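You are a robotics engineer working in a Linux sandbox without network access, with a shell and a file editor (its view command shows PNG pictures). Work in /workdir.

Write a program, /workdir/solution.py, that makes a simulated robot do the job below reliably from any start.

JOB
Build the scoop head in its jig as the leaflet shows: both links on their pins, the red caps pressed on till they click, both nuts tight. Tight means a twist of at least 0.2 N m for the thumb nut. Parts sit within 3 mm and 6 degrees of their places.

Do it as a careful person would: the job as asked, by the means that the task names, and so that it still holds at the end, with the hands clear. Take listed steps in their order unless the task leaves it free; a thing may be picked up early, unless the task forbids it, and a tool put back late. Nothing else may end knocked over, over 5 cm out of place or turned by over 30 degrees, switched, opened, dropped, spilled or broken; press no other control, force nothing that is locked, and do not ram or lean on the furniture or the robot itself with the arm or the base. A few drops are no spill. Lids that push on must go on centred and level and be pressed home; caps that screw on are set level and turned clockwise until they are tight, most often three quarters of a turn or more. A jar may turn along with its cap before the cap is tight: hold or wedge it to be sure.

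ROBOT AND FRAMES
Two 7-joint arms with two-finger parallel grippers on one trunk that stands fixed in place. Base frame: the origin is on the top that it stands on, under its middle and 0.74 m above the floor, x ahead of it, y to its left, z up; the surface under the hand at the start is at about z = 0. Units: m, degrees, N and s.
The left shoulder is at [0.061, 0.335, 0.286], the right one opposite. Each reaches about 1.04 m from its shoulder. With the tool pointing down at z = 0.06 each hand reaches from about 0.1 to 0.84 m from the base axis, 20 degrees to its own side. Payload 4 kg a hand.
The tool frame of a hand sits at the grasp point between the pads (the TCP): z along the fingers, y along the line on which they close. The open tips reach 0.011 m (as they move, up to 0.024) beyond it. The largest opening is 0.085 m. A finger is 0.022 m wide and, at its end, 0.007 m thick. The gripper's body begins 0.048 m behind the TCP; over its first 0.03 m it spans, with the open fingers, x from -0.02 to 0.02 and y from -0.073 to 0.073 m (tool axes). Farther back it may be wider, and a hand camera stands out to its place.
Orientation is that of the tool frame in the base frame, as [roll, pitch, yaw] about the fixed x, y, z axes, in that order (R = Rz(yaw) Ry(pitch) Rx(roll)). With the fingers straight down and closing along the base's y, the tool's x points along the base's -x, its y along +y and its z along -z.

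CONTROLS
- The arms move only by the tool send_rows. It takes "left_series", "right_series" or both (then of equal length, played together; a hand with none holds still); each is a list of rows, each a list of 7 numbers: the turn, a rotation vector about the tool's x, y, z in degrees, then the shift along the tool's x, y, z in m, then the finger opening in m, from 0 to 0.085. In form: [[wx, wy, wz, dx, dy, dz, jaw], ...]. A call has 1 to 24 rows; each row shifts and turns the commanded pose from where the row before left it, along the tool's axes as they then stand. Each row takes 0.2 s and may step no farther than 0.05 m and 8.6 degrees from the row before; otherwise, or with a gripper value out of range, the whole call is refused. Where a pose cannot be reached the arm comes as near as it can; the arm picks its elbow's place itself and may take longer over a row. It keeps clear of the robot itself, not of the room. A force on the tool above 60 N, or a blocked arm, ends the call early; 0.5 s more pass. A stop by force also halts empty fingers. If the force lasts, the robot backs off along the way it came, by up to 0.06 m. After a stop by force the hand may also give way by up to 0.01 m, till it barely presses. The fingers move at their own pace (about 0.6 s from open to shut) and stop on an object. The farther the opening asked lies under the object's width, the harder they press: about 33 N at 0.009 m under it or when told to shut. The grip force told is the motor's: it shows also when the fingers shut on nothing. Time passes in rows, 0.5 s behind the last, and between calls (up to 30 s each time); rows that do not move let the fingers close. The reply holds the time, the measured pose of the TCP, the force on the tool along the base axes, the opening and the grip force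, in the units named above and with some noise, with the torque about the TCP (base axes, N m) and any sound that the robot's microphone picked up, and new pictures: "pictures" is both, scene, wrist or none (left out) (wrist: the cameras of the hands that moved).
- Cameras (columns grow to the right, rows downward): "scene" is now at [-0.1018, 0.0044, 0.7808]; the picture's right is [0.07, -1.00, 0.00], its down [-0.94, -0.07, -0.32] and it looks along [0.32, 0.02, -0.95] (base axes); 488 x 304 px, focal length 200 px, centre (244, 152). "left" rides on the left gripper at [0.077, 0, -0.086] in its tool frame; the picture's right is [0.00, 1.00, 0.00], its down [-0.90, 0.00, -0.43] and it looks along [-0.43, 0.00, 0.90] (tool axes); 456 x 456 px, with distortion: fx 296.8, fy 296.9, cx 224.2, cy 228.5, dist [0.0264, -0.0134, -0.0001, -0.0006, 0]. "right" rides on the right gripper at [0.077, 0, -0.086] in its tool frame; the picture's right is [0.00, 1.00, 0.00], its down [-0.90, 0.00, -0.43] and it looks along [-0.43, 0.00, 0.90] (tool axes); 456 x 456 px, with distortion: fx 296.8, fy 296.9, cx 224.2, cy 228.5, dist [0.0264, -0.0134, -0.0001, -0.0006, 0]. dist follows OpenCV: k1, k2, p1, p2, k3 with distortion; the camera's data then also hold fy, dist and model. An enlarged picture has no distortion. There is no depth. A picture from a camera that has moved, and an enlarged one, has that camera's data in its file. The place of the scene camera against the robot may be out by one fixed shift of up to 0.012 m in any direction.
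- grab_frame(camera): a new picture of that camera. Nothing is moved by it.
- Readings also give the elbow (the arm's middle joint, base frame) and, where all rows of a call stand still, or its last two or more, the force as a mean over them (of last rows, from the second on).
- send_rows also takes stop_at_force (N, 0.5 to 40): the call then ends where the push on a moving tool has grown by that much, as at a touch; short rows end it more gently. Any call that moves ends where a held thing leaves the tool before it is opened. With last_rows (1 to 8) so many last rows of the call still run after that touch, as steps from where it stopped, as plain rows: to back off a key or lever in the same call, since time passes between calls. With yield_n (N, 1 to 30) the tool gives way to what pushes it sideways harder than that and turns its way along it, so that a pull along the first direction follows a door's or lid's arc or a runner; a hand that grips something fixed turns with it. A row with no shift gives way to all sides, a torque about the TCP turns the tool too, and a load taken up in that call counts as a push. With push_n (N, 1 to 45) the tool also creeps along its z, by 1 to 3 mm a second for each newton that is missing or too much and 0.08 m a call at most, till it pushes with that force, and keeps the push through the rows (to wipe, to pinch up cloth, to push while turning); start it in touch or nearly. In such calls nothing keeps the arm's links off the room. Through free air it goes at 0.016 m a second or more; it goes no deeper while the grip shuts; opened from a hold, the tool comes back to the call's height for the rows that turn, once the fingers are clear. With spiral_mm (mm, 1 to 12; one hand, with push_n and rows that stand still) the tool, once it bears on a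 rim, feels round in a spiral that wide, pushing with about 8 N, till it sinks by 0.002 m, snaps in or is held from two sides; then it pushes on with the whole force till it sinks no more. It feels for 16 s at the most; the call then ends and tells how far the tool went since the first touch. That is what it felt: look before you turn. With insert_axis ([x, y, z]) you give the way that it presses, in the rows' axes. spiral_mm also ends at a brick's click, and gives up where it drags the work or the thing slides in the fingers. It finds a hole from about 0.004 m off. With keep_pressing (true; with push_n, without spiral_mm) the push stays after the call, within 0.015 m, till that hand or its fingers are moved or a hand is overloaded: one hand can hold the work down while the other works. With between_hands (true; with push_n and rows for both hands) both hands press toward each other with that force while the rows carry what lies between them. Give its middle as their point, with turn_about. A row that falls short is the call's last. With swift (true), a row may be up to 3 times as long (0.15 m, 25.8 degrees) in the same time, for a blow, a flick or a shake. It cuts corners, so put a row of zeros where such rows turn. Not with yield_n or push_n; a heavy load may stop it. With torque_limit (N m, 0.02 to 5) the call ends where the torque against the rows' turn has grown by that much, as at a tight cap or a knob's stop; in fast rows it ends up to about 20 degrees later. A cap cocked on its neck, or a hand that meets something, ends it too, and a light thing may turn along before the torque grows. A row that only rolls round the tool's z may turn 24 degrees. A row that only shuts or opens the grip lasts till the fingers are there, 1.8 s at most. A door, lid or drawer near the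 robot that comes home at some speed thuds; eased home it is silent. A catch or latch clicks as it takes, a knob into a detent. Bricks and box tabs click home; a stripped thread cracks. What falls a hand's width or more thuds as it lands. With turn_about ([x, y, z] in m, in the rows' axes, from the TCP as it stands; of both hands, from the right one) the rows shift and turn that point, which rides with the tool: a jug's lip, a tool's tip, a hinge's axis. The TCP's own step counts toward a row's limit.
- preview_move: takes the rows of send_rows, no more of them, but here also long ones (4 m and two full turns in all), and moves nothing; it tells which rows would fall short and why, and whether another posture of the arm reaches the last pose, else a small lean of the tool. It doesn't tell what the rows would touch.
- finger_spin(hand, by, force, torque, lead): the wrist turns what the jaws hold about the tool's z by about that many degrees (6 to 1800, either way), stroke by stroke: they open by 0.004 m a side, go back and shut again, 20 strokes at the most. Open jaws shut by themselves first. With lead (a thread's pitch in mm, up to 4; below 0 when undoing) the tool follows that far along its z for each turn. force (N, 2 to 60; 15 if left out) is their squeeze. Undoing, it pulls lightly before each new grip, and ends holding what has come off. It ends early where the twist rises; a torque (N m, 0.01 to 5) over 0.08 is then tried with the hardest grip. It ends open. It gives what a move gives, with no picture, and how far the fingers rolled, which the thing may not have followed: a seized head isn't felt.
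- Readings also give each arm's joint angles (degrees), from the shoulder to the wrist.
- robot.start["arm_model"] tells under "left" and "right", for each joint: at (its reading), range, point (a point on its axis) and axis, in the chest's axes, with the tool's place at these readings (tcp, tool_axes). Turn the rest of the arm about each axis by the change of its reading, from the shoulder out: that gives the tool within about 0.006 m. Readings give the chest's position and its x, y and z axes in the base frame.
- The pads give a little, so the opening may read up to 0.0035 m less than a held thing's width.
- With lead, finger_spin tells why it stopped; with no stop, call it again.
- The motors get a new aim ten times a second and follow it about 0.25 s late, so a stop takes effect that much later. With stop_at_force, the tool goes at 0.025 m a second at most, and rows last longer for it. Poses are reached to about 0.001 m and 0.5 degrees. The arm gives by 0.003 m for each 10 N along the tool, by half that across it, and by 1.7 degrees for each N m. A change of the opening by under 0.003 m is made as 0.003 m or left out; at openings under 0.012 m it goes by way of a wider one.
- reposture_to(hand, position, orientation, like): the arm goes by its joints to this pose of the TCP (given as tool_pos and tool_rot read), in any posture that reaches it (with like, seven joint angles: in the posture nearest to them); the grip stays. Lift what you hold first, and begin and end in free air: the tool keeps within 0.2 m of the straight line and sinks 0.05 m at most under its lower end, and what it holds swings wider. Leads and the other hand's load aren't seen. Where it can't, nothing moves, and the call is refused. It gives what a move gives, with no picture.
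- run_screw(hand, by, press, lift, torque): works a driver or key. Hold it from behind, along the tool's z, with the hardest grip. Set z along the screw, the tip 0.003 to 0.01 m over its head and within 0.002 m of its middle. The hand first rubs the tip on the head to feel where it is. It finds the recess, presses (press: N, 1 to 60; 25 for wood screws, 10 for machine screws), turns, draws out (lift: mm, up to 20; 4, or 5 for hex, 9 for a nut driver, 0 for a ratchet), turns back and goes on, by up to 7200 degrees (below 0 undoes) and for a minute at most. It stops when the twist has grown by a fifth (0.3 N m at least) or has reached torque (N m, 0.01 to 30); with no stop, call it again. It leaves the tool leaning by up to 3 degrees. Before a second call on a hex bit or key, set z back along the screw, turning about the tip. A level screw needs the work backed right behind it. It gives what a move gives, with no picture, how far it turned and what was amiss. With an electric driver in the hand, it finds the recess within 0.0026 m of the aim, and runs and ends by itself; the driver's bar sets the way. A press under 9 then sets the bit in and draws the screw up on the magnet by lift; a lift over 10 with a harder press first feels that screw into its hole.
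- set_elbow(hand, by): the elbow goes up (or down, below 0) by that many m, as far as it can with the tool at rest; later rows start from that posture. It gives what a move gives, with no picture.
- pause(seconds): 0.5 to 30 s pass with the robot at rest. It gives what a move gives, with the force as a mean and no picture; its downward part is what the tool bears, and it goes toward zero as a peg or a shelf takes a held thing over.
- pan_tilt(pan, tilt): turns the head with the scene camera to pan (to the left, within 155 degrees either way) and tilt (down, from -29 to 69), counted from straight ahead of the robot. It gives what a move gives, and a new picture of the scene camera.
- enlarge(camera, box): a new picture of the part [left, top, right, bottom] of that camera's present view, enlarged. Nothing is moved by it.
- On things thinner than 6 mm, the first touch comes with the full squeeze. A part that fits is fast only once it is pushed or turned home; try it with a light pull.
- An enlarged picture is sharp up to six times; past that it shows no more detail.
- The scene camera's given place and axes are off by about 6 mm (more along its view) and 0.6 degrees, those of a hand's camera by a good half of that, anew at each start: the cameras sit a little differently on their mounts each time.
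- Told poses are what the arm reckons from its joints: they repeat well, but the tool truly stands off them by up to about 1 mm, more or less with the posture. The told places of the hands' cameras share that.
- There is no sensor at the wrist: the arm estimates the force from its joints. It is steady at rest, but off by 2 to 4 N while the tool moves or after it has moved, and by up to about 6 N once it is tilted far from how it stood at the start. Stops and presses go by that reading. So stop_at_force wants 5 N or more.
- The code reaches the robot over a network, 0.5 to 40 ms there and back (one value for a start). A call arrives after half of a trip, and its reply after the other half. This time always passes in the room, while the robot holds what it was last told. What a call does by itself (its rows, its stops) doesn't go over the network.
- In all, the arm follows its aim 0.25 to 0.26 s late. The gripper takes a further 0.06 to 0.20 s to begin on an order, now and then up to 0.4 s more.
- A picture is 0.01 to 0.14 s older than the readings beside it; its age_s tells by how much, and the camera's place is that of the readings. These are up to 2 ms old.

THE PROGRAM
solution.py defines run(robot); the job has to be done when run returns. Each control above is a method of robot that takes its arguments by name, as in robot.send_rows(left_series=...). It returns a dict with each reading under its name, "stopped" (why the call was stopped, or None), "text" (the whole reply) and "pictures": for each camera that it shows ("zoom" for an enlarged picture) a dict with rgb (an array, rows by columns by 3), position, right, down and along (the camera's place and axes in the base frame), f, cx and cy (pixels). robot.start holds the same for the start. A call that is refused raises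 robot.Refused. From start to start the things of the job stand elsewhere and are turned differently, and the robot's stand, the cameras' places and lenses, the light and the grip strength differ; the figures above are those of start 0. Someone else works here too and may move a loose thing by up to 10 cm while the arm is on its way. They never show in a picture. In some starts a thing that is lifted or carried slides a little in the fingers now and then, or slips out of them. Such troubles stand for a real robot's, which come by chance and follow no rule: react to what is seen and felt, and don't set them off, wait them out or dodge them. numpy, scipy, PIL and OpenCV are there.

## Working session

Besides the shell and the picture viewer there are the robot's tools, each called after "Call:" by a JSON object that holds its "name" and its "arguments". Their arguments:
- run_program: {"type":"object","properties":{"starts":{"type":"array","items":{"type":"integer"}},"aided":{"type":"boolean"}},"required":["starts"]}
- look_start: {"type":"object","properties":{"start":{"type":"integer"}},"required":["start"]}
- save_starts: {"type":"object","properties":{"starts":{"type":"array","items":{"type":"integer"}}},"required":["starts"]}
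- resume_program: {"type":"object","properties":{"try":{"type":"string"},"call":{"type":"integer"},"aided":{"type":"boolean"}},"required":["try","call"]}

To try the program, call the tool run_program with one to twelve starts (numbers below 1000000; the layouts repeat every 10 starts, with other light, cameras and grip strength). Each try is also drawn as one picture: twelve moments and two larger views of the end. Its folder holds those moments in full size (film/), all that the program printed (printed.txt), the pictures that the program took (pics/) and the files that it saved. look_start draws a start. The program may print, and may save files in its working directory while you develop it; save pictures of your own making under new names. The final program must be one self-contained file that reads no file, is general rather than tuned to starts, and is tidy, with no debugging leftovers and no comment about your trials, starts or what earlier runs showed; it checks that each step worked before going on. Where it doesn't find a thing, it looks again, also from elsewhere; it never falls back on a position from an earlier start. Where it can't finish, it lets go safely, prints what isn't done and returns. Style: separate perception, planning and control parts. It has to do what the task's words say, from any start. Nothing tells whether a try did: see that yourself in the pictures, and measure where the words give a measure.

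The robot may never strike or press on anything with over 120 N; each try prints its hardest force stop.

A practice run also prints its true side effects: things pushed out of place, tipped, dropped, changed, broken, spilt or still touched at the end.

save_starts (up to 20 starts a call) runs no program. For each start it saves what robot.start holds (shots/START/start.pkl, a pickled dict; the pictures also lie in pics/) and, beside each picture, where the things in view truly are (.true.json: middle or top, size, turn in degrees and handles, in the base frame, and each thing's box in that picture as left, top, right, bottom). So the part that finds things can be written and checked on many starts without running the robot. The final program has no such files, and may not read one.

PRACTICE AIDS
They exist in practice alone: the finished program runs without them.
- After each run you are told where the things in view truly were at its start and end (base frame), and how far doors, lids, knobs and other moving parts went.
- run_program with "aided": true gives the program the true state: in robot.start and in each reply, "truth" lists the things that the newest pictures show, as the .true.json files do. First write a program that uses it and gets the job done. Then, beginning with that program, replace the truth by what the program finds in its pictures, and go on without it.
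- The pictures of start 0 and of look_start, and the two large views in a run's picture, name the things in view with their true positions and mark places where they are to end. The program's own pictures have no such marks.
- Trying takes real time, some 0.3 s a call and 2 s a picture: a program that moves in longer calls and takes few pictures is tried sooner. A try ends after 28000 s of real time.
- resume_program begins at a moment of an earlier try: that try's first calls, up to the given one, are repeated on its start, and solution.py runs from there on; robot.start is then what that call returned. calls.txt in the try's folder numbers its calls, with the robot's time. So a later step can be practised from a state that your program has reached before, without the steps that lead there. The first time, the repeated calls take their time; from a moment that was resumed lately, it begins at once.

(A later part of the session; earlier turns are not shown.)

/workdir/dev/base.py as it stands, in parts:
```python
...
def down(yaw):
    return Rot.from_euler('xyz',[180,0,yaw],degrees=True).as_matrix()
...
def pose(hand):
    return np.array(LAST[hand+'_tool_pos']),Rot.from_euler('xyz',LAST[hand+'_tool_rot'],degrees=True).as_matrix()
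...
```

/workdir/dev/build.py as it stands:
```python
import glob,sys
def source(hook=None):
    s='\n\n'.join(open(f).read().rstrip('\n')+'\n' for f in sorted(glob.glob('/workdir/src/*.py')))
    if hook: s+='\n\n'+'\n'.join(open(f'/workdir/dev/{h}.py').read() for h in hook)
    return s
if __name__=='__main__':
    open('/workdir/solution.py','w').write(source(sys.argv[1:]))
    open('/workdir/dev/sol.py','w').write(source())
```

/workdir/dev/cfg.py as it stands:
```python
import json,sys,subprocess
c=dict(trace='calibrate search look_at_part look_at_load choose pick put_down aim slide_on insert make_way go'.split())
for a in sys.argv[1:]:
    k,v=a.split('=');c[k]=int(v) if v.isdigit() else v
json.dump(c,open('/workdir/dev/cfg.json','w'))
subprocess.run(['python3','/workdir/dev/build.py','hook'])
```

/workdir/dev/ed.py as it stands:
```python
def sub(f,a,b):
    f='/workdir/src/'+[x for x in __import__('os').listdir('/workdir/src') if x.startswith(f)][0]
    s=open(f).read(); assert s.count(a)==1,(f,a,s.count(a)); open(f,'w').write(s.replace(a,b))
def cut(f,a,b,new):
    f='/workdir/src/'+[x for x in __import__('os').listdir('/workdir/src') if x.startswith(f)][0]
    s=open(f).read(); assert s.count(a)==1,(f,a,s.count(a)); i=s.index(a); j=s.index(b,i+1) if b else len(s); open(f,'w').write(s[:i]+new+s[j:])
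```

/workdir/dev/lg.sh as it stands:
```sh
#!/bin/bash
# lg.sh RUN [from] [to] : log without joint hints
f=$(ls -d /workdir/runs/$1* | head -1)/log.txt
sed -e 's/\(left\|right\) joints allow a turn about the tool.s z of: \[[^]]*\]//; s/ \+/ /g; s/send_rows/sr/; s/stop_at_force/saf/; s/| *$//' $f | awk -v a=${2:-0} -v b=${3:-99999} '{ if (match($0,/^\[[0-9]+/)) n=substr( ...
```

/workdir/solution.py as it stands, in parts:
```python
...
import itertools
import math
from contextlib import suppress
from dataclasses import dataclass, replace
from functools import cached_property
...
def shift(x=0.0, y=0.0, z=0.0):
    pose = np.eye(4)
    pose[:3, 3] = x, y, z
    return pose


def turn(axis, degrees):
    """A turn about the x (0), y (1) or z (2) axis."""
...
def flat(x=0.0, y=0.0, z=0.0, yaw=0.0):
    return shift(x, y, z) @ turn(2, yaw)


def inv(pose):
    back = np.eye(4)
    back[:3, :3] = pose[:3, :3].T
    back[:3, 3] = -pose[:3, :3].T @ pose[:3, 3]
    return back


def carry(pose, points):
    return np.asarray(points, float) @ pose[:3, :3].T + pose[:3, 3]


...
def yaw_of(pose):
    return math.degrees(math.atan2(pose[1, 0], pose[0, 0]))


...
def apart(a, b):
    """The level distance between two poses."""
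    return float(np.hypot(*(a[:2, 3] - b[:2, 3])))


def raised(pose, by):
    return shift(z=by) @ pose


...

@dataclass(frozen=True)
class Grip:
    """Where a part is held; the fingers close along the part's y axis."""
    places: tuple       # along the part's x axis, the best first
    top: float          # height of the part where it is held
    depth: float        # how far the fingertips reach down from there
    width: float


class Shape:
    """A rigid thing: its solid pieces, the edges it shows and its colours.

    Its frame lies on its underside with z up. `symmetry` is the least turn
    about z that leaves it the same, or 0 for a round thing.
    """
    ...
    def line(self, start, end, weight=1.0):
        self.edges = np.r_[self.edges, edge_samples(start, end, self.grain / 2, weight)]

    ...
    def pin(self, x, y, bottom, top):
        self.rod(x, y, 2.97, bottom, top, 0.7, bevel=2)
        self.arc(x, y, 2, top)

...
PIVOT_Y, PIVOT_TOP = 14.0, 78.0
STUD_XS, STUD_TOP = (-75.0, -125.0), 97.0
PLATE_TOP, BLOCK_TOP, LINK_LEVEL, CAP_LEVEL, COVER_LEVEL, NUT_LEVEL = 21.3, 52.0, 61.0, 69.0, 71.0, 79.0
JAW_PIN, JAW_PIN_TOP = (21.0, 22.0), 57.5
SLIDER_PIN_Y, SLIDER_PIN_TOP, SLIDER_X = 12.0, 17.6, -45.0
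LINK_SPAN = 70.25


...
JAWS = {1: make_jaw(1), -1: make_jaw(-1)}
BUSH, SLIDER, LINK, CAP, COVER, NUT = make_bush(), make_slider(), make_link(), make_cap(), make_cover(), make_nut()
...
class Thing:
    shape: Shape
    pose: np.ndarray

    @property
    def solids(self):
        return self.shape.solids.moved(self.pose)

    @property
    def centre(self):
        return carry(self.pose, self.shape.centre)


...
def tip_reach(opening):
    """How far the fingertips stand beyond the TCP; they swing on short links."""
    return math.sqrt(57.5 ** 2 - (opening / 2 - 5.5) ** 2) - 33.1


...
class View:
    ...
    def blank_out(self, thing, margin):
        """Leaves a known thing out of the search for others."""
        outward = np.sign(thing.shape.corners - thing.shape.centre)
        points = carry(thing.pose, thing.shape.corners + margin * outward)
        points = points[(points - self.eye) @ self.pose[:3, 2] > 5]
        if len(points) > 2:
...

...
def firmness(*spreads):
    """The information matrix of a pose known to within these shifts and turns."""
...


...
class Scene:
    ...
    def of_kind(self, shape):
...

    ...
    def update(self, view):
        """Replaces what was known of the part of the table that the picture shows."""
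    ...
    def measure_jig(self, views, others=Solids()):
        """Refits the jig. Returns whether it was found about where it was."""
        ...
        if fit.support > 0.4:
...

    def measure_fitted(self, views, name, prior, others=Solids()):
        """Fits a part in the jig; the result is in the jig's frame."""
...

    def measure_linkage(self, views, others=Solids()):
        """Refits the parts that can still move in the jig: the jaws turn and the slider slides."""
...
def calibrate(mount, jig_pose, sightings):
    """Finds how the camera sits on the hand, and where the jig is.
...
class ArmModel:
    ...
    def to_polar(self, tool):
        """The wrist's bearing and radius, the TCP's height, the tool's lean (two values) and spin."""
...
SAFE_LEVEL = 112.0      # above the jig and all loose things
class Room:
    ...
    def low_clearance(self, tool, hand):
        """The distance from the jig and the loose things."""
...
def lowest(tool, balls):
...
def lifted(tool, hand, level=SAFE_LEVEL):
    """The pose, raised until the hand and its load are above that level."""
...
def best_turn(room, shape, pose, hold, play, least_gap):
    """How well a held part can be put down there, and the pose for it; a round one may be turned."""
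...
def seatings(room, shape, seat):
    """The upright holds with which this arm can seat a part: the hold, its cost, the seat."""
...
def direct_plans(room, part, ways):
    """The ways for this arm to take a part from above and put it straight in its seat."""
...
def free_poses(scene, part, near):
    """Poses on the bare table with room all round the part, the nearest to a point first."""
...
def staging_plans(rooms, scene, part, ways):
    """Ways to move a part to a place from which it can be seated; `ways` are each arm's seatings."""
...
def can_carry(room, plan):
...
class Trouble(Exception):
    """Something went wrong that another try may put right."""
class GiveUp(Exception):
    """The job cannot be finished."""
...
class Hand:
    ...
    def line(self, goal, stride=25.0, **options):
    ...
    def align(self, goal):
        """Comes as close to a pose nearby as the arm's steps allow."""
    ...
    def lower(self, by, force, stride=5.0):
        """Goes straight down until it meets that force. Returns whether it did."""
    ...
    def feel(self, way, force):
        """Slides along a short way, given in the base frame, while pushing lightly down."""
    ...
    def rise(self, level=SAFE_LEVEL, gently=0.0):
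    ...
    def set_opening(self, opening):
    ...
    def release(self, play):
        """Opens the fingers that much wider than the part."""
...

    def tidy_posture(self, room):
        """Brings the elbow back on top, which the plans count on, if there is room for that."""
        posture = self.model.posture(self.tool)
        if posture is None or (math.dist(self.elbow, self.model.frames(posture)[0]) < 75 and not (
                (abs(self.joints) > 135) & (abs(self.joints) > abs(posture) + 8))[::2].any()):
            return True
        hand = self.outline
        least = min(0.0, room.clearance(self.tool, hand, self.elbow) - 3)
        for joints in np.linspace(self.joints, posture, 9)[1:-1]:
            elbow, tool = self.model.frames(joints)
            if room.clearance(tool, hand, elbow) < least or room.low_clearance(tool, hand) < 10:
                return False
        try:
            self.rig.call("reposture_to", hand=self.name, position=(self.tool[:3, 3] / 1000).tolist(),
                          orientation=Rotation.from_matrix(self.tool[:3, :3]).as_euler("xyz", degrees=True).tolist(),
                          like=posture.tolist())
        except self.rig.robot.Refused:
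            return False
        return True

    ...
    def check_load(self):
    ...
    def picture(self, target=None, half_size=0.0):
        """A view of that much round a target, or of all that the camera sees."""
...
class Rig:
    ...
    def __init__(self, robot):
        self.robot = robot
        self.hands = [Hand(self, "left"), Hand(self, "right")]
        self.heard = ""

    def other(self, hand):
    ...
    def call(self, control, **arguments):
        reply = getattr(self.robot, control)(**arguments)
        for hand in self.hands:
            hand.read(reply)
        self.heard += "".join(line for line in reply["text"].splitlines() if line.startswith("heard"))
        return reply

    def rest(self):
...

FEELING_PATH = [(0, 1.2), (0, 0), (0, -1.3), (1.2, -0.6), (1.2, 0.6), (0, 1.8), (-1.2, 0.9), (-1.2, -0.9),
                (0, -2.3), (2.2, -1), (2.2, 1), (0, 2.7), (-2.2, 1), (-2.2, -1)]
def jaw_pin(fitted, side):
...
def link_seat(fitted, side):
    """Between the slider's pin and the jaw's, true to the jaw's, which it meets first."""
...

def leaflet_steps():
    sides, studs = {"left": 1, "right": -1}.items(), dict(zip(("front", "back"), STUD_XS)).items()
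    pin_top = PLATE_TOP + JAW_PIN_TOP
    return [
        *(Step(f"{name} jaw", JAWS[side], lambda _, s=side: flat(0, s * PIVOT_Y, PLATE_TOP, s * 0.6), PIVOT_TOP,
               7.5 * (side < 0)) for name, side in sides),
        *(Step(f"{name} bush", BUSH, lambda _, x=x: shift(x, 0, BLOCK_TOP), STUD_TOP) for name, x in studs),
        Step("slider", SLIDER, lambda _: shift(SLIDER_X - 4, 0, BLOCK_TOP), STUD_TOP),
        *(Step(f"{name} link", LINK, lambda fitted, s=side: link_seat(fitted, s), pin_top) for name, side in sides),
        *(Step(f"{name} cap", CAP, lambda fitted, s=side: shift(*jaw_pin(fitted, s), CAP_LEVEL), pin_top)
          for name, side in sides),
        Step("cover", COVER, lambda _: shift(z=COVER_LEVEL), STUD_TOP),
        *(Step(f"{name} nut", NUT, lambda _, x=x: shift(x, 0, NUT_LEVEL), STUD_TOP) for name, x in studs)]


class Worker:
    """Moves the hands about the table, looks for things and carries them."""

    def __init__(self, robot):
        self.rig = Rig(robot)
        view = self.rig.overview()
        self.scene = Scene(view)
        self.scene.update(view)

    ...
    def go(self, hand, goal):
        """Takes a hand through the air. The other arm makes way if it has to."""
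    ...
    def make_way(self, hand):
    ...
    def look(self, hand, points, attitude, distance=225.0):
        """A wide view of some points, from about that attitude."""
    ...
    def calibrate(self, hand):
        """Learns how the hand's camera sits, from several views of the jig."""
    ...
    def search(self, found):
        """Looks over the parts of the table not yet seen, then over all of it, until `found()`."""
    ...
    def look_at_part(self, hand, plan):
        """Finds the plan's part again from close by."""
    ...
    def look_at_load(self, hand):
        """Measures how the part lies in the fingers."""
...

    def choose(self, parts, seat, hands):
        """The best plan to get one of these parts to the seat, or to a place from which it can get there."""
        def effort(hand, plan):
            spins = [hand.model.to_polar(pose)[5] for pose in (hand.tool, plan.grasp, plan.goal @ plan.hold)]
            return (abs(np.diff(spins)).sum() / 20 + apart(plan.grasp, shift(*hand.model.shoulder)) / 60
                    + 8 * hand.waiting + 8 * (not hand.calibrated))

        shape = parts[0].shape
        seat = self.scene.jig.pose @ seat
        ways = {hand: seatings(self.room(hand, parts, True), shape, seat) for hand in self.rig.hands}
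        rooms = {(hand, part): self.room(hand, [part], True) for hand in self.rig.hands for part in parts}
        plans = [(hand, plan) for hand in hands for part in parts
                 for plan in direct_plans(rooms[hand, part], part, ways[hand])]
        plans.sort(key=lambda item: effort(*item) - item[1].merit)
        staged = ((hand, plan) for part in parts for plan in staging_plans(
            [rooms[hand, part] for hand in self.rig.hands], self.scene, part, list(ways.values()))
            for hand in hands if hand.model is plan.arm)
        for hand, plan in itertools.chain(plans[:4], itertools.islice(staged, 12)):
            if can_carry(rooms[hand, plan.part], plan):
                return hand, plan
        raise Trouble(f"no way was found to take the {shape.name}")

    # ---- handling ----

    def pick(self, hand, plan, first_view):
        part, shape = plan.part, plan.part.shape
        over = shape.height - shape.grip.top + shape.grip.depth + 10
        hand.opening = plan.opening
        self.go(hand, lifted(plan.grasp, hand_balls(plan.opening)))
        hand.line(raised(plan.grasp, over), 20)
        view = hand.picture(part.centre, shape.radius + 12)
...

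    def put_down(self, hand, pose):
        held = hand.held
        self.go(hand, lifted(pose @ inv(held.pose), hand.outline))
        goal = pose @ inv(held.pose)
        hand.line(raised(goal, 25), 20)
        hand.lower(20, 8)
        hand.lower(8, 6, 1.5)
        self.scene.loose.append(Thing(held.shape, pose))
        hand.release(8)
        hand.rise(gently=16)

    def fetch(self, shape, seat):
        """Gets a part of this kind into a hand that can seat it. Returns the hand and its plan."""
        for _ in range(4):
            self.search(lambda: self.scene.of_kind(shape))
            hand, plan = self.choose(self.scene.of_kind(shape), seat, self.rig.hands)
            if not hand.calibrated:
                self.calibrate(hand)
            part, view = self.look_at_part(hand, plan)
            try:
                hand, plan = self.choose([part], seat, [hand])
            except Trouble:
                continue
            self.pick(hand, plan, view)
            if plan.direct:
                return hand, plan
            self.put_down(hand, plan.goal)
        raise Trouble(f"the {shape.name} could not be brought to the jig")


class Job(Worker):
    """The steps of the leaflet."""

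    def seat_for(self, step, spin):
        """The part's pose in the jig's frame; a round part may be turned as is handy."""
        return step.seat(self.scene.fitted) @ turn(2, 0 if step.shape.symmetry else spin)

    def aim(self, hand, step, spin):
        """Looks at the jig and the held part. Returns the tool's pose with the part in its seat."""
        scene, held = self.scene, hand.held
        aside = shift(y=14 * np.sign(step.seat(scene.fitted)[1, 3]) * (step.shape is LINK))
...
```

Call:
{"name": "resume_program", "arguments": {"try": "021_start0", "call": 391}}

```text
start 0: the program ran to its end; ended at 784 s after 26 calls; force stops 0; side effects: none; picture: runs/022_start0/film.png
truly, at the start (base frame, m): scoop jaw middle [0.278, 0.311, 0.029], turned -98.0 degrees; scoop jaw middle [0.003, -0.108, 0.029], turned -117.0 degrees; link middle [0.212, -0.262, 0.019], turned -94.0 degrees; slider middle [0.367, 0.056, 0.009], turned -160.0 degrees; cover plate middle [0.258, -0.123, 0.004], turned -117.0 degrees; pin cap middle [0.336, 0.169, 0.007], turned -156.0 degrees; thumb nut middle [0.394, 0.396, 0.009], turned -18.0 degrees; pin cap middle [0.236, -0.092, 0.015], turned 13.0 degrees; thumb nut middle [0.413, -0.381, 0.009], turned -111.0 degrees; scoop leaflet middle [0.559, 0.092, 0.133], turned -94.0 degrees; parts board middle [0.181, 0.483, 0.009], turned -70.0 degrees; insulating tape middle [0.622, 0.545, 0.01], turned -90.0 degrees
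truly, at the end (base frame, m): scoop jaw middle [0.203, 0.034, 0.051], turned -1.0 degrees; link middle [0.204, 0.087, 0.066], turned 68.0 degrees; scoop jaw middle [0.25, 0.033, 0.051], turned -2.0 degrees; link middle [0.252, 0.087, 0.066], turned -72.0 degrees; slider middle [0.227, 0.171, 0.061], turned 1.0 degrees; cover plate middle [0.228, 0.141, 0.075], turned 0.0 degrees; pin cap middle [0.263, 0.053, 0.078], turned -156.0 degrees; thumb nut middle [0.227, 0.15, 0.088], turned -113.0 degrees; thumb nut middle [0.413, -0.381, 0.009], turned -111.0 degrees; scoop leaflet middle [0.559, 0.092, 0.133], turned -94.0 degrees; parts board middle [0.269, -0.265, 0.009], turned -94.0 degrees; parts board middle [0.181, 0.483, 0.009], turned -70.0 degrees; safety goggles middle [0.592, -0.365, 0.037], turned -105.0 degrees
calls 412 real 382 sim 783.9
```

```bash
cd /workdir && W=300 dev/lg.sh 022 0 | head -150
```

```text
[387 216s t=698] . pause r {'seconds': 0.5} [376.5 1.2 148.2] [179.7 0.3 30.1] w 52.4 F [0. 1.1 0.6] 
[387 216s t=698] T [-0.24 0.14 -0.06] [ -7.5 40.9 -81.9 136.6 55.3 53. 119. ]
[388 217s t=698] . sr l 1 [226.8 149.5 110.1] [179.2 -0.2 127.7] w 34.0 F [0.4 1.4 0.6] 
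[389 218s t=700] . pause r {'seconds': 0.5} [376.5 1.2 148.2] [179.7 0.3 30.1] w 52.4 F [0. 1.1 0.6] 
[389 218s t=700] T [-0.24 0.13 -0.06] [ -7.5 40.9 -81.9 136.6 55.3 53. 119. ]
[391 220s t=701] . sr l 1 [226.8 149.6 110.1] [179.2 -0.2 127.7] w 25.6 F [0.8 1.5 0.9] 
[391 220s t=701] T [-0.3 0.25 -0.03] 33.0
[392 222s t=701] . sr l 1 [226.8 149.6 110.1] [179.3 -0.2 127.5] w 25.6 F [0.9 1.6 1.3] 
[392 222s t=701] T [-0.44 0.28 0.15] 127.50000000000001
[393 223s t=702] . sr l 1 [226.8 149.6 110.1] [179.3 -0.2 127.3] w 25.6 F [-0.1 1. 0.6] 
[393 223s t=702] T [-0.13 0.14 0.14] 127.3
[394 225s t=703] . sr l 1 [226.8 149.5 110.1] [179.3 -0.1 126.7] w 25.6 F [0.6 1.2 0.5] 
[394 225s t=703] T [-0.2 0.14 0.16] 126.7
[395 227s t=704] . sr l 1 [226.8 149.5 110.1] [179.3 -0.1 126.2] w 25.6 F [0.7 1.1 0.3] 
[395 227s t=704] T [-0.15 0.14 0.19] 126.20000000000002
[396 230s t=704] . sr l 1 [226.9 149.5 110.1] [179.4 -0.1 124.2] w 25.6 F [ 1.1 1.5 -0.1] 
[396 230s t=704] T [-0.17 0.37 0.18] 124.2
[397 232s t=705] . sr l 1 [226.9 149.5 110.1] [179.4 -0.1 122.2] w 25.6 F [0.7 1.3 0.4] 
[397 232s t=705] T [-0.27 0.22 0.26] 122.2
[398 235s t=706] . sr l 1 [227. 149.4 110.1] [179.4 -0.4 120.4] w 25.6 F [ 0.2 2.8 -1.7] 
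[398 235s t=706] T [-0.52 0.14 0.23] 120.40000000000002
[399 238s t=706] . sr l 1 [227. 149.4 110.1] [179.4 -0.4 118.3] w 25.9 F [ 0.4 2. -0.5] 
[399 238s t=706] T [-0.38 0.28 0.28] 118.3
[401 241s t=707] . sr l 1 [227. 149.3 110.1] [179.5 -0.3 110.5] w 25.9 F [ 1.1 1.9 -0.2] 
[401 241s t=707] T [-0.42 0.49 0.42] 110.5
[402 243s t=708] . sr l 1 [227. 149.3 110.2] [179.5 -0.8 102.2] w 26.5 F [1.9 1.6 1.3] 
[402 243s t=708] T [-0.19 0.7 0.22] 102.2
[403 246s t=709] . sr l 1 [227. 149.1 110.2] [179.6 -0.7 93.9] w 26.5 F [0.3 0.5 1.2] 
[403 246s t=709] T [-0.05 0.28 0.05] 93.9
[404 248s t=710] . sr l 1 [227. 149.3 110.3] [179.7 -0.6 86.3] w 25.6 F [0.1 1.5 0.5] 
[404 248s t=710] T [-0.24 0.25 0.27] 86.29999999999998
[406 251s t=711] . sr l 1 [226.9 149.3 110.3] [179.7 -0.6 85.6] w 33.7 F [0.7 2. 0.2] 
[408 274s t=723] . finger_spin l {'by': 200, 'force': 15, 'torque': 0.45, 'lead': 1.0} [226.9 149.3 110.3] [179.7 -0.6 80.4] w 39.2 F [ 0.1 1.9 -0.5] | fingers rolled: 1.0 strokes: 2 stopped: the twist at the wrist rose to the torque asked for
[408 274s t=723] T [-0.34 0.15 -0.06]
[409 315s t=746] . finger_spin l {'by': 200, 'force': 15, 'torque': 0.7, 'lead': 1.0} [226.8 149.2 111.8] [-180. -0.8 61.4] w 39.2 F [0.8 0.6 0.7] | fingers rolled: 200.0 strokes: 2
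[409 315s t=746] T [-0.12 0.21 -0.15]
[410 380s t=782] . finger_spin l {'by': 200, 'force': 15, 'torque': 1.2, 'lead': 1.0} [225.8 149.1 113. ] [ 179.7 0.3 -138.2] w 39.2 F [1.1 2. 1.9] | fingers rolled: 190.0 strokes: 4 stopped: it turns too hard, or the strokes slip, at about 0.65 N m
[410 380s t=782] T [-0.31 0.38 -0.2 ]
[411 381s t=783] . sr l 4 [226.5 149.1 129.4] [ 179.8 0.3 -138.1] w 34.4 F [0.7 2.1 0.8] 
[412 382s t=784] . sr l 1 [226.4 148.9 143. ] [ 179.8 0.4 -138.2] w 34.4 F [ 0.6 1. -0.4] 
```

```bash
cd /workdir/dev && cat > _e.py <<'E'
from ed import *
cut('70','@dataclass\nclass Step:','FEELING_PATH','''@dataclass
class Step:
    """One part of the leaflet's order. Poses and heights are in the jig's frame."""
    name: str
    shape: Shape
    seat: object                # gives the part's pose from the parts fitted so far
    entry: float                # the top of what it goes over
    finish: object              # what brings it home and lets go, once it is over its pins
    short: tuple = (0, 0, 0)    # where it is lowered to, counted from its seat
    rests: bool = True          # whether it bears on something there


TIGHT, TIGHTENING = 0.3, 0.4    # N m, with a margin for the wrist's reckoning
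''')
cut('70','def leaflet_steps():','class Worker:','''def leaflet_steps():
    sides, studs = {"left": 1, "right": -1}.items(), dict(zip(("front", "back"), STUD_XS)).items()
    pin_top = PLATE_TOP + JAW_PIN_TOP
    return [
        Step("left jaw", JAWS[1], lambda _: flat(0, PIVOT_Y, PLATE_TOP, 0.6), PIVOT_TOP, Job.let_go),
        Step("right jaw", JAWS[-1], lambda _: flat(0, -PIVOT_Y, PLATE_TOP, -0.6), PIVOT_TOP, Job.press_down,
             (0, 0, 7.5), rests=False),
        *(Step(f"{name} bush", BUSH, lambda _, x=x: shift(x, 0, BLOCK_TOP), STUD_TOP, Job.let_go)
          for name, x in studs),
        Step("slider", SLIDER, lambda _: shift(SLIDER_X, 0, BLOCK_TOP), STUD_TOP, Job.push_forward, (-4, 0, 0)),
        *(Step(f"{name} link", LINK, lambda fitted, s=side: link_seat(fitted, s), pin_top, Job.let_go)
          for name, side in sides),
        *(Step(f"{name} cap", CAP, lambda fitted, s=side: shift(*jaw_pin(fitted, s), CAP_LEVEL), pin_top,
               Job.snap_on, (0, 0, 1)) for name, side in sides),
        Step("cover", COVER, lambda _: shift(z=COVER_LEVEL), STUD_TOP, Job.let_go),
        *(Step(f"{name} nut", NUT, lambda _, x=x: shift(x, 0, NUT_LEVEL), STUD_TOP, Job.screw_down, (0, 0, 5.2))
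          for name, x in studs)]


''')
cut('70','    def choose(self','    # ---- handling','''    def choose(self, parts, seat, hands, aside=False):
        """The best plan to get one of these parts to the seat, or to a place from which it can get there."""
        def effort(hand, plan):
            spins = [hand.model.to_polar(pose)[5] for pose in (hand.tool, plan.grasp, plan.goal @ plan.hold)]
            return (abs(np.diff(spins)).sum() / 20 + apart(plan.grasp, shift(*hand.model.shoulder)) / 60
                    + 8 * hand.waiting + 8 * (not hand.calibrated))

        shape = parts[0].shape
        seat = self.scene.jig.pose @ seat
        ways = {hand: seatings(self.room(hand, parts, True), shape, seat) for hand in self.rig.hands}
        rooms = {(hand, part): self.room(hand, [part], True) for hand in self.rig.hands for part in parts}
        plans = [(hand, plan) for hand in hands for part in parts if not aside
                 for plan in direct_plans(rooms[hand, part], part, ways[hand])]
        plans.sort(key=lambda item: effort(*item) - item[1].merit)
        staged = ((hand, plan) for part in parts for plan in staging_plans(
            [rooms[hand, part] for hand in self.rig.hands], self.scene, part, list(ways.values()))
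            for hand in hands if hand.model is plan.arm)
        for hand, plan in itertools.chain(plans[:4], itertools.islice(staged, 12)):
            if can_carry(rooms[hand, plan.part], plan):
                return hand, plan
        raise Trouble(f"no way was found to take the {shape.name}")

''')
cut('70','    def put_down(self',None,'''    def put_down(self, hand, pose):
        """Sets the held part on the table, after a look whether the place is still free."""
        held = hand.held
        self.go(hand, lifted(pose @ inv(held.pose), hand.outline))
        view = hand.picture()
        self.look_at_load(hand)
        view.blank_out(hand.load, 4)
        self.scene.update(view)
        goal = pose @ inv(held.pose)
        if self.room(hand).low_clearance(goal, hand.outline) < 5:
            raise Trouble(f"the place for the {held.shape.name} is taken")
        hand.line(raised(goal, 25), 20)
        if hand.lower(20, 8):
            raise Trouble(f"the {held.shape.name} met something on its way down")
        hand.lower(8, 6, 1.5)
        self.scene.loose.append(Thing(held.shape, pose))
        hand.release(8)
        hand.rise(gently=16)

    def lay_aside(self, hand):
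        """Puts the held part down at some free place."""
        for _ in range(3):
            room, load = self.room(hand, as_if_alone=True), hand.load
            turns = (best_turn(room, load.shape, place, inv(hand.held.pose), 8, 1)
                     for place in free_poses(self.scene, load, load.centre))
            for goal in itertools.islice((goal for ease, goal in turns if ease > 5), 1):
                with suppress(Trouble):
                    self.put_down(hand, goal)
            if not hand.held:
                return
            hand.rise()

    def fetch(self, shape, seat, seats):
        """Gets a part of this kind into a hand that can seat it. Returns the hand and its plan.

        A part that lies on top of it is moved first; `seats` tells where each kind goes in the end.
        """
        scene = self.scene
        for _ in range(6):
            self.search(lambda: scene.of_kind(shape))
            parts = scene.of_kind(shape)
            riders = scene.riders(parts[0])[:1] if shape is COVER else []
            wanted = seats[riders[0].shape] if riders else seat
            hand, plan = self.choose(riders or parts, wanted, self.rig.hands, bool(riders))
            if not hand.calibrated:
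                self.calibrate(hand)
            part, view = self.look_at_part(hand, plan)
            if scene.riders(part):
                continue
            try:
                hand, plan = self.choose([part], wanted, [hand], bool(riders))
            except Trouble:
                continue
            self.pick(hand, plan, view)
            if plan.direct:
                return hand, plan
            self.put_down(hand, plan.goal)
        raise Trouble(f"the {shape.name} could not be brought to the jig")


class Job(Worker):
    """The steps of the leaflet."""

    # ---- getting a part over its pins ----

    def landing(self, step, spin=0.0):
        """The pose in the jig that a part is lowered to; a round part may be turned as is handy."""
        return shift(*step.short) @ step.seat(self.scene.fitted) @ turn(2, 0 if step.shape.symmetry else spin)

    def aim(self, hand, step, spin):
        """Looks at the jig and the held part. Returns the tool's pose with the part lowered."""
        scene, held = self.scene, hand.held
        landing = self.landing(step, spin)
        aside = shift(y=14 * np.sign(landing[1, 3]) * (step.shape is LINK))
        self.go(hand, lifted(scene.jig.pose @ landing @ aside @ inv(held.pose), hand.outline))
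        views = [hand.picture(), self.look_at_load(hand)]
        if not scene.measure_jig(views, hand.load.solids):
            raise Trouble("the jig is not where it was")
        if step.shape in (LINK, CAP):
            scene.measure_linkage(views, hand.load.solids)
        return scene.jig.pose @ self.landing(step, spin) @ inv(held.pose)

    def slide_on(self, hand, step, goal):
        """Lowers the part over its pins, feeling for them where it catches. Returns whether it is down."""
        def height():
            return hand.tool[2, 3] - goal[2, 3]

        hand.lower(height() + 3 * step.rests, 8, 3)
        for way in np.diff(FEELING_PATH, axis=0, prepend=0):
            before = height()
            if before < 2:
                break
            hand.feel(self.scene.jig.pose[:3, :2] @ way, 6)
            if 2 < height() < before - 1.5:
                hand.lower(height() + 3 * step.rests, 12, 3)
        hand.check_load()
        return height() < 2

    def insert(self, hand, step, spin):
        for _ in range(3):
            goal = self.aim(hand, step, spin)
            hand.line(lifted(goal, hand.outline), 20)
            hand.align(raised(goal, step.entry - self.landing(step)[2, 3] + 3))
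            if self.slide_on(hand, step, goal):
                return
            hand.rise(gently=6)
        raise Trouble(f"the {step.name} did not go on")

    # ---- bringing it home ----

    def let_go(self, hand, step):
        hand.release(6)

    def push_forward(self, hand, step):
        """Moves the slider along its slots."""
        jig = self.scene.jig.pose
        hand.line(jig @ shift(-step.short[0] - 0.2, 0, 0.5) @ inv(jig) @ hand.tool, 2)
        hand.release(6)

    def press_down(self, hand, step):
        """Lets go of a jaw that leaves the fingers no room, and pushes it down with a tip on each side of its pin."""
        grip, opening = step.shape.grip, 9.0
        hand.release(3)
        hand.line(raised(hand.tool, grip.depth + 4), 5)
        hand.set_opening(opening)
        top = (self.scene.jig.pose @ step.seat(self.scene.fitted))[2, 3] + grip.top + tip_reach(opening)
        hand.lower(hand.tool[2, 3] - top + 3, 10, 3)

    def snap_on(self, hand, step):
        """Presses a cap until it is heard to click."""
        for _ in range(3):
            if not self.rig.heard_click():
                hand.lower(5, 12, 1.5)
        hand.release(6)
        if not self.rig.heard_click():
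            raise GiveUp(f"the {step.name} did not click")

    def screw_down(self, hand, step):
        """Turns a nut down its stud until it is tight."""
        hand.line(raised(hand.tool, 1))
        for _ in range(5):
            twist = hand.spin(TIGHTENING)
            if twist >= TIGHT:
                return
        raise GiveUp(f"the {step.name} did not get tight")

    # ---- the whole job ----

    def inspect(self, hand, step):
        """Looks at a part that has been put in."""
        scene = self.scene
        part = scene.fitted[step.name]
        view = self.look(hand, carry(scene.jig.pose @ part.pose, part.shape.marks[::5]), hand.tool, 170)
        scene.measure_jig([view])
        scene.measure_linkage([view])
        scene.measure_fitted([view], step.name, firmness(1, 1, 1, 0.3, 0.3, 1))

    def do(self, step):
        scene = self.scene
        seats = {NUT: shift(STUD_XS[0], 0, NUT_LEVEL)}
        hand, plan = self.fetch(step.shape, self.landing(step), seats)
        self.finish(hand, step, yaw_of(inv(scene.jig.pose) @ plan.goal))

    def finish(self, hand, step, spin):
        self.rig.sounds.clear()
        self.insert(hand, step, spin)
        step.finish(self, hand, step)
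        self.scene.fitted[step.name] = Thing(step.shape, step.seat(self.scene.fitted))
        hand.rise(gently=16)
        self.inspect(hand, step)

    def recover(self):
        """Brings the hands up into free air, with nothing in them."""
        for hand in self.rig.hands:
            hand.rise(gently=8 * (lowest(hand.tool, hand.outline) < SAFE_LEVEL - 5))
            if hand.held:
                self.lay_aside(hand)

    def run(self):
        steps = leaflet_steps()
        try:
            self.search(lambda: self.scene.jig)
            for step in steps:
                for _ in range(6):
                    try:
                        if step.name not in self.scene.fitted:
                            self.do(step)
                    except Trouble as trouble:
                        print(f"{step.name}: {trouble}")
                        self.recover()
                if step.name not in self.scene.fitted:
                    raise GiveUp(f"the {step.name} is not in its place")
        except GiveUp as reason:
            self.recover()
            left = [step.name for step in steps if step.name not in self.scene.fitted]
            print(f"Stopped, as {reason}. Not done: {', '.join(left)}.")
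        else:
            print("The scoop head is built.")
        for hand in self.rig.hands:
            with suppress(Trouble):
                self.make_way(hand)


def run(robot):
    Job(robot).run()
''')
sub('60','''        self.heard = ""
''','''        self.sounds = []
''')
sub('60','''        self.heard += "".join(line for line in reply["text"].splitlines() if line.startswith("heard"))
        return reply
''','''        self.sounds += [line for line in reply["text"].splitlines() if line.startswith("heard")]
        return reply

    def heard_click(self):
        return any("snap" in sound or "click" in sound for sound in self.sounds)
''')
sub('60','''    @property
    def body(self):''','''    @property
    def load(self):
        return Thing(self.held.shape, self.tool @ self.held.pose)

    @property
    def body(self):''')
sub('60','''    def tidy_posture(self''','''    def spin(self, torque):
        """Turns a nut clockwise for a while and lets go. Returns the twist that it met, or 0."""
        reply = self.rig.call("finger_spin", hand=self.name, by=1800, force=15, torque=torque, lead=NUT_PITCH)
        self.held, self.opening = None, self.width
        reason = reply["stopped"] or ""
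        slipping = re.search(r"about ([\\d.]+) N m", reason)
        return torque if "rose to the torque" in reason else float(slipping[1]) if slipping else 0.0

    def tidy_posture(self''')
sub('20','''LINK_SPAN = 70.25
''','''LINK_SPAN, NUT_PITCH = 70.25, 1.0
''')
sub('10','import math\n','import math\nimport re\n')
E
python3 _e.py && cd .. && python3 dev/cfg.py && sed -i 's/insert make_way go/insert make_way lay_aside/' dev/cfg.py && python3 dev/cfg.py && python3 -m pyflakes solution.py | head
```

```text
python3.13: No module named pyflakes
```

Call:
{"name": "run_program", "arguments": {"starts": [20,21,22,23]}}

```text
start 20: the program ran to its end; ended at 977 s after 417 calls; force stops 0; side effects: none; picture: runs/023_start20/film.png
truly, at the start (base frame, m): scoop jaw middle [0.278, 0.311, 0.029], turned -98.0 degrees; scoop jaw middle [0.003, -0.108, 0.029], turned -117.0 degrees; link middle [0.212, -0.262, 0.019], turned -94.0 degrees; slider middle [0.367, 0.056, 0.009], turned -160.0 degrees; cover plate middle [0.258, -0.123, 0.004], turned -117.0 degrees; pin cap middle [0.336, 0.169, 0.007], turned -156.0 degrees; thumb nut middle [0.394, 0.396, 0.009], turned -18.0 degrees; pin cap middle [0.236, -0.092, 0.015], turned 13.0 degrees; thumb nut middle [0.413, -0.381, 0.009], turned -111.0 degrees; scoop leaflet middle [0.559, 0.092, 0.133], turned -94.0 degrees; insulating tape middle [0.622, 0.545, 0.01], turned -90.0 degrees; parts board middle [0.181, 0.483, 0.009], turned -70.0 degrees; tape measure middle [0.68, 0.88, 0.033], turned -65.0 degrees
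truly, at the end (base frame, m): scoop jaw middle [0.202, 0.034, 0.051], turned -2.0 degrees; link middle [0.202, 0.087, 0.066], turned -111.0 degrees; scoop jaw middle [0.25, 0.033, 0.051], turned -1.0 degrees; slider middle [0.227, 0.171, 0.061], turned 0.0 degrees; cover plate middle [0.227, 0.141, 0.075], turned 0.0 degrees; thumb nut middle [0.227, 0.2, 0.088], turned -102.0 degrees; thumb nut middle [0.227, 0.15, 0.088], turned -64.0 degrees; parts board middle [0.181, 0.483, 0.009], turned -70.0 degrees; parts board middle [0.269, -0.265, 0.009], turned -94.0 degrees
The scoop head is built.
calls 417 real 1159 sim 977.1

start 21: the program ran to its end; ended at 12 s after 19 calls; force stops 0; side effects: none; picture: runs/023_start21/film.png
truly, at the start (base frame, m): scoop jaw middle [0.166, 0.031, 0.029], turned -156.0 degrees; link middle [0.278, 0.171, 0.019], turned -93.0 degrees; scoop jaw middle [0.372, -0.411, 0.029], turned -93.0 degrees; bush middle [0.337, -0.637, 0.018], turned -8.0 degrees; link middle [0.215, -0.586, 0.019], turned -91.0 degrees; slider middle [0.343, 0.007, 0.009], turned -2.0 degrees; cover plate middle [0.187, -0.446, 0.004], turned -65.0 degrees; thumb nut middle [0.291, 0.048, 0.009], turned 79.0 degrees; pin cap middle [0.139, -0.594, 0.007], turned 149.0 degrees; thumb nut middle [0.131, -0.522, 0.009], turned -133.0 degrees; parts board middle [0.272, -0.587, 0.009], turned -91.0 degrees; scoop leaflet middle [0.554, -0.211, 0.133], turned -93.0 degrees; parts board middle [0.335, 0.168, 0.009], turned -93.0 degrees
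truly, at the end (base frame, m): scoop jaw middle [0.166, 0.031, 0.029], turned -156.0 degrees; link middle [0.278, 0.171, 0.019], turned -93.0 degrees; scoop jaw middle [0.372, -0.411, 0.029], turned -93.0 degrees; bush middle [0.337, -0.637, 0.018], turned -8.0 degrees; link middle [0.215, -0.586, 0.019], turned -91.0 degrees; slider middle [0.343, 0.007, 0.009], turned -2.0 degrees; cover plate middle [0.187, -0.446, 0.004], turned -65.0 degrees; thumb nut middle [0.291, 0.048, 0.009], turned 79.0 degrees; pin cap middle [0.139, -0.594, 0.007], turned 149.0 degrees; thumb nut middle [0.131, -0.522, 0.009], turned -133.0 degrees; parts board middle [0.272, -0.587, 0.009], turned -91.0 degrees; roller middle [0.291, 0.685, 0.021], turned -90.0 degrees; roller middle [0.337, 0.685, 0.021], turned -90.0 degrees; roller cradle middle [0.315, 0.685, 0.012], turned -90.0 degrees; roller middle [0.383, 0.685, 0.021], turned -90.0 degrees; parts board middle [0.335, 0.168, 0.009], turned -93.0 degrees
left jaw: no way was found to take the left jaw
left jaw: no way was found to take the left jaw
left jaw: no way was found to take the left jaw
left jaw: no way was found to take the left jaw
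left jaw: no way was found to take the left jaw
left jaw: no way was found to take the left jaw
Stopped, as the left jaw is not in its place. Not done: left jaw, right jaw, front bush, back bush, slider, left link, right link, left cap, right cap, cover, front nut, back nut.
calls 19 real 17 sim 12.4

start 22: the program ran to its end; ended at 239 s after 97 calls; force stops 0; side effects: none; picture: runs/023_start22/film.png
truly, at the start (base frame, m): scoop jaw middle [0.369, 0.064, 0.029], turned -102.0 degrees; bush middle [0.281, 0.421, 0.01], turned 164.0 degrees; link middle [0.45, 0.474, 0.019], turned -113.0 degrees; scoop jaw middle [0.278, -0.036, 0.029], turned -78.0 degrees; slider middle [0.201, 0.324, 0.009], turned -14.0 degrees; cover plate middle [0.11, -0.079, 0.004], turned -166.0 degrees; pin cap middle [0.483, 0.167, 0.007], turned -125.0 degrees; thumb nut middle [0.466, 0.231, 0.009], turned -167.0 degrees; thumb nut middle [0.269, -0.209, 0.009], turned 109.0 degrees; scoop leaflet middle [0.514, -0.047, 0.133], turned -131.0 degrees; parts board middle [0.502, 0.452, 0.009], turned -113.0 degrees
truly, at the end (base frame, m): scoop jaw middle [0.167, 0.093, 0.051], turned -47.0 degrees; bush middle [0.281, 0.421, 0.01], turned 164.0 degrees; link middle [0.45, 0.474, 0.019], turned -113.0 degrees; scoop jaw middle [0.201, 0.059, 0.051], turned -44.0 degrees; slider middle [0.201, 0.324, 0.009], turned -14.0 degrees; cover plate middle [0.11, -0.079, 0.004], turned -166.0 degrees; thumb nut middle [0.466, 0.231, 0.009], turned -167.0 degrees; thumb nut middle [0.269, -0.209, 0.009], turned 109.0 degrees; scoop leaflet middle [0.514, -0.047, 0.133], turned -131.0 degrees; parts board middle [-0.138, -0.096, 0.009], turned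 -138.0 degrees
front bush: the left camera did not find the jig
front bush: the left camera did not find the jig
front bush: the left camera did not find the jig
front bush: the left camera did not find the jig
front bush: the left camera did not find the jig
front bush: the left camera did not find the jig
Stopped, as the front bush is not in its place. Not done: front bush, back bush, slider, left link, right link, left cap, right cap, cover, front nut, back nut.
calls 97 real 334 sim 239.3

start 23: the program ran to its end; ended at 125 s after 97 calls; force stops 0; side effects: none; picture: runs/023_start23/film.png
truly, at the start (base frame, m): scoop jaw middle [0.269, -0.201, 0.029], turned 71.0 degrees; link middle [0.07, -0.224, 0.019], turned 4.0 degrees; scoop jaw middle [0.571, -0.206, 0.029], turned 73.0 degrees; bush middle [0.913, -0.175, 0.01], turned 119.0 degrees; link middle [0.8, -0.159, 0.019], turned 3.0 degrees; slider middle [0.053, 0.182, 0.009], turned -109.0 degrees; cover plate middle [0.554, 0.072, 0.004], turned -82.0 degrees; pin cap middle [-0.109, -0.104, 0.007], turned 63.0 degrees; thumb nut middle [0.147, -0.186, 0.013], turned -91.0 degrees; pin cap middle [0.749, 0.018, 0.007], turned -41.0 degrees; thumb nut middle [0.662, 0.052, 0.009], turned 161.0 degrees; scoop leaflet middle [0.436, 0.238, 0.133], turned -1.0 degrees
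truly, at the end (base frame, m): scoop jaw middle [0.467, -0.097, 0.051], turned 89.0 degrees; link middle [0.07, -0.224, 0.019], turned 4.0 degrees; scoop jaw middle [0.466, -0.049, 0.051], turned 91.0 degrees; bush middle [0.913, -0.175, 0.01], turned 119.0 degrees; slider middle [0.053, 0.182, 0.009], turned -109.0 degrees; cover plate middle [0.554, 0.072, 0.004], turned -82.0 degrees; pin cap middle [-0.109, -0.104, 0.007], turned 63.0 degrees; thumb nut middle [0.147, -0.186, 0.013], turned -91.0 degrees; pin cap middle [0.749, 0.018, 0.007], turned -41.0 degrees; thumb nut middle [0.662, 0.052, 0.009], turned 161.0 degrees; parts board middle [0.797, -0.102, 0.009], turned 3.0 degrees; scoop leaflet middle [0.436, 0.238, 0.133], turned -1.0 degrees
front bush: the right hand found no place to look from
front bush: the right hand found no place to look from
front bush: the right hand found no place to look from
front bush: the right hand found no place to look from
front bush: the right hand found no place to look from
front bush: the right hand found no place to look from
Stopped, as the front bush is not in its place. Not done: front bush, back bush, slider, left link, right link, left cap, right cap, cover, front nut, back nut.
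calls 97 real 135 sim 125.0
```

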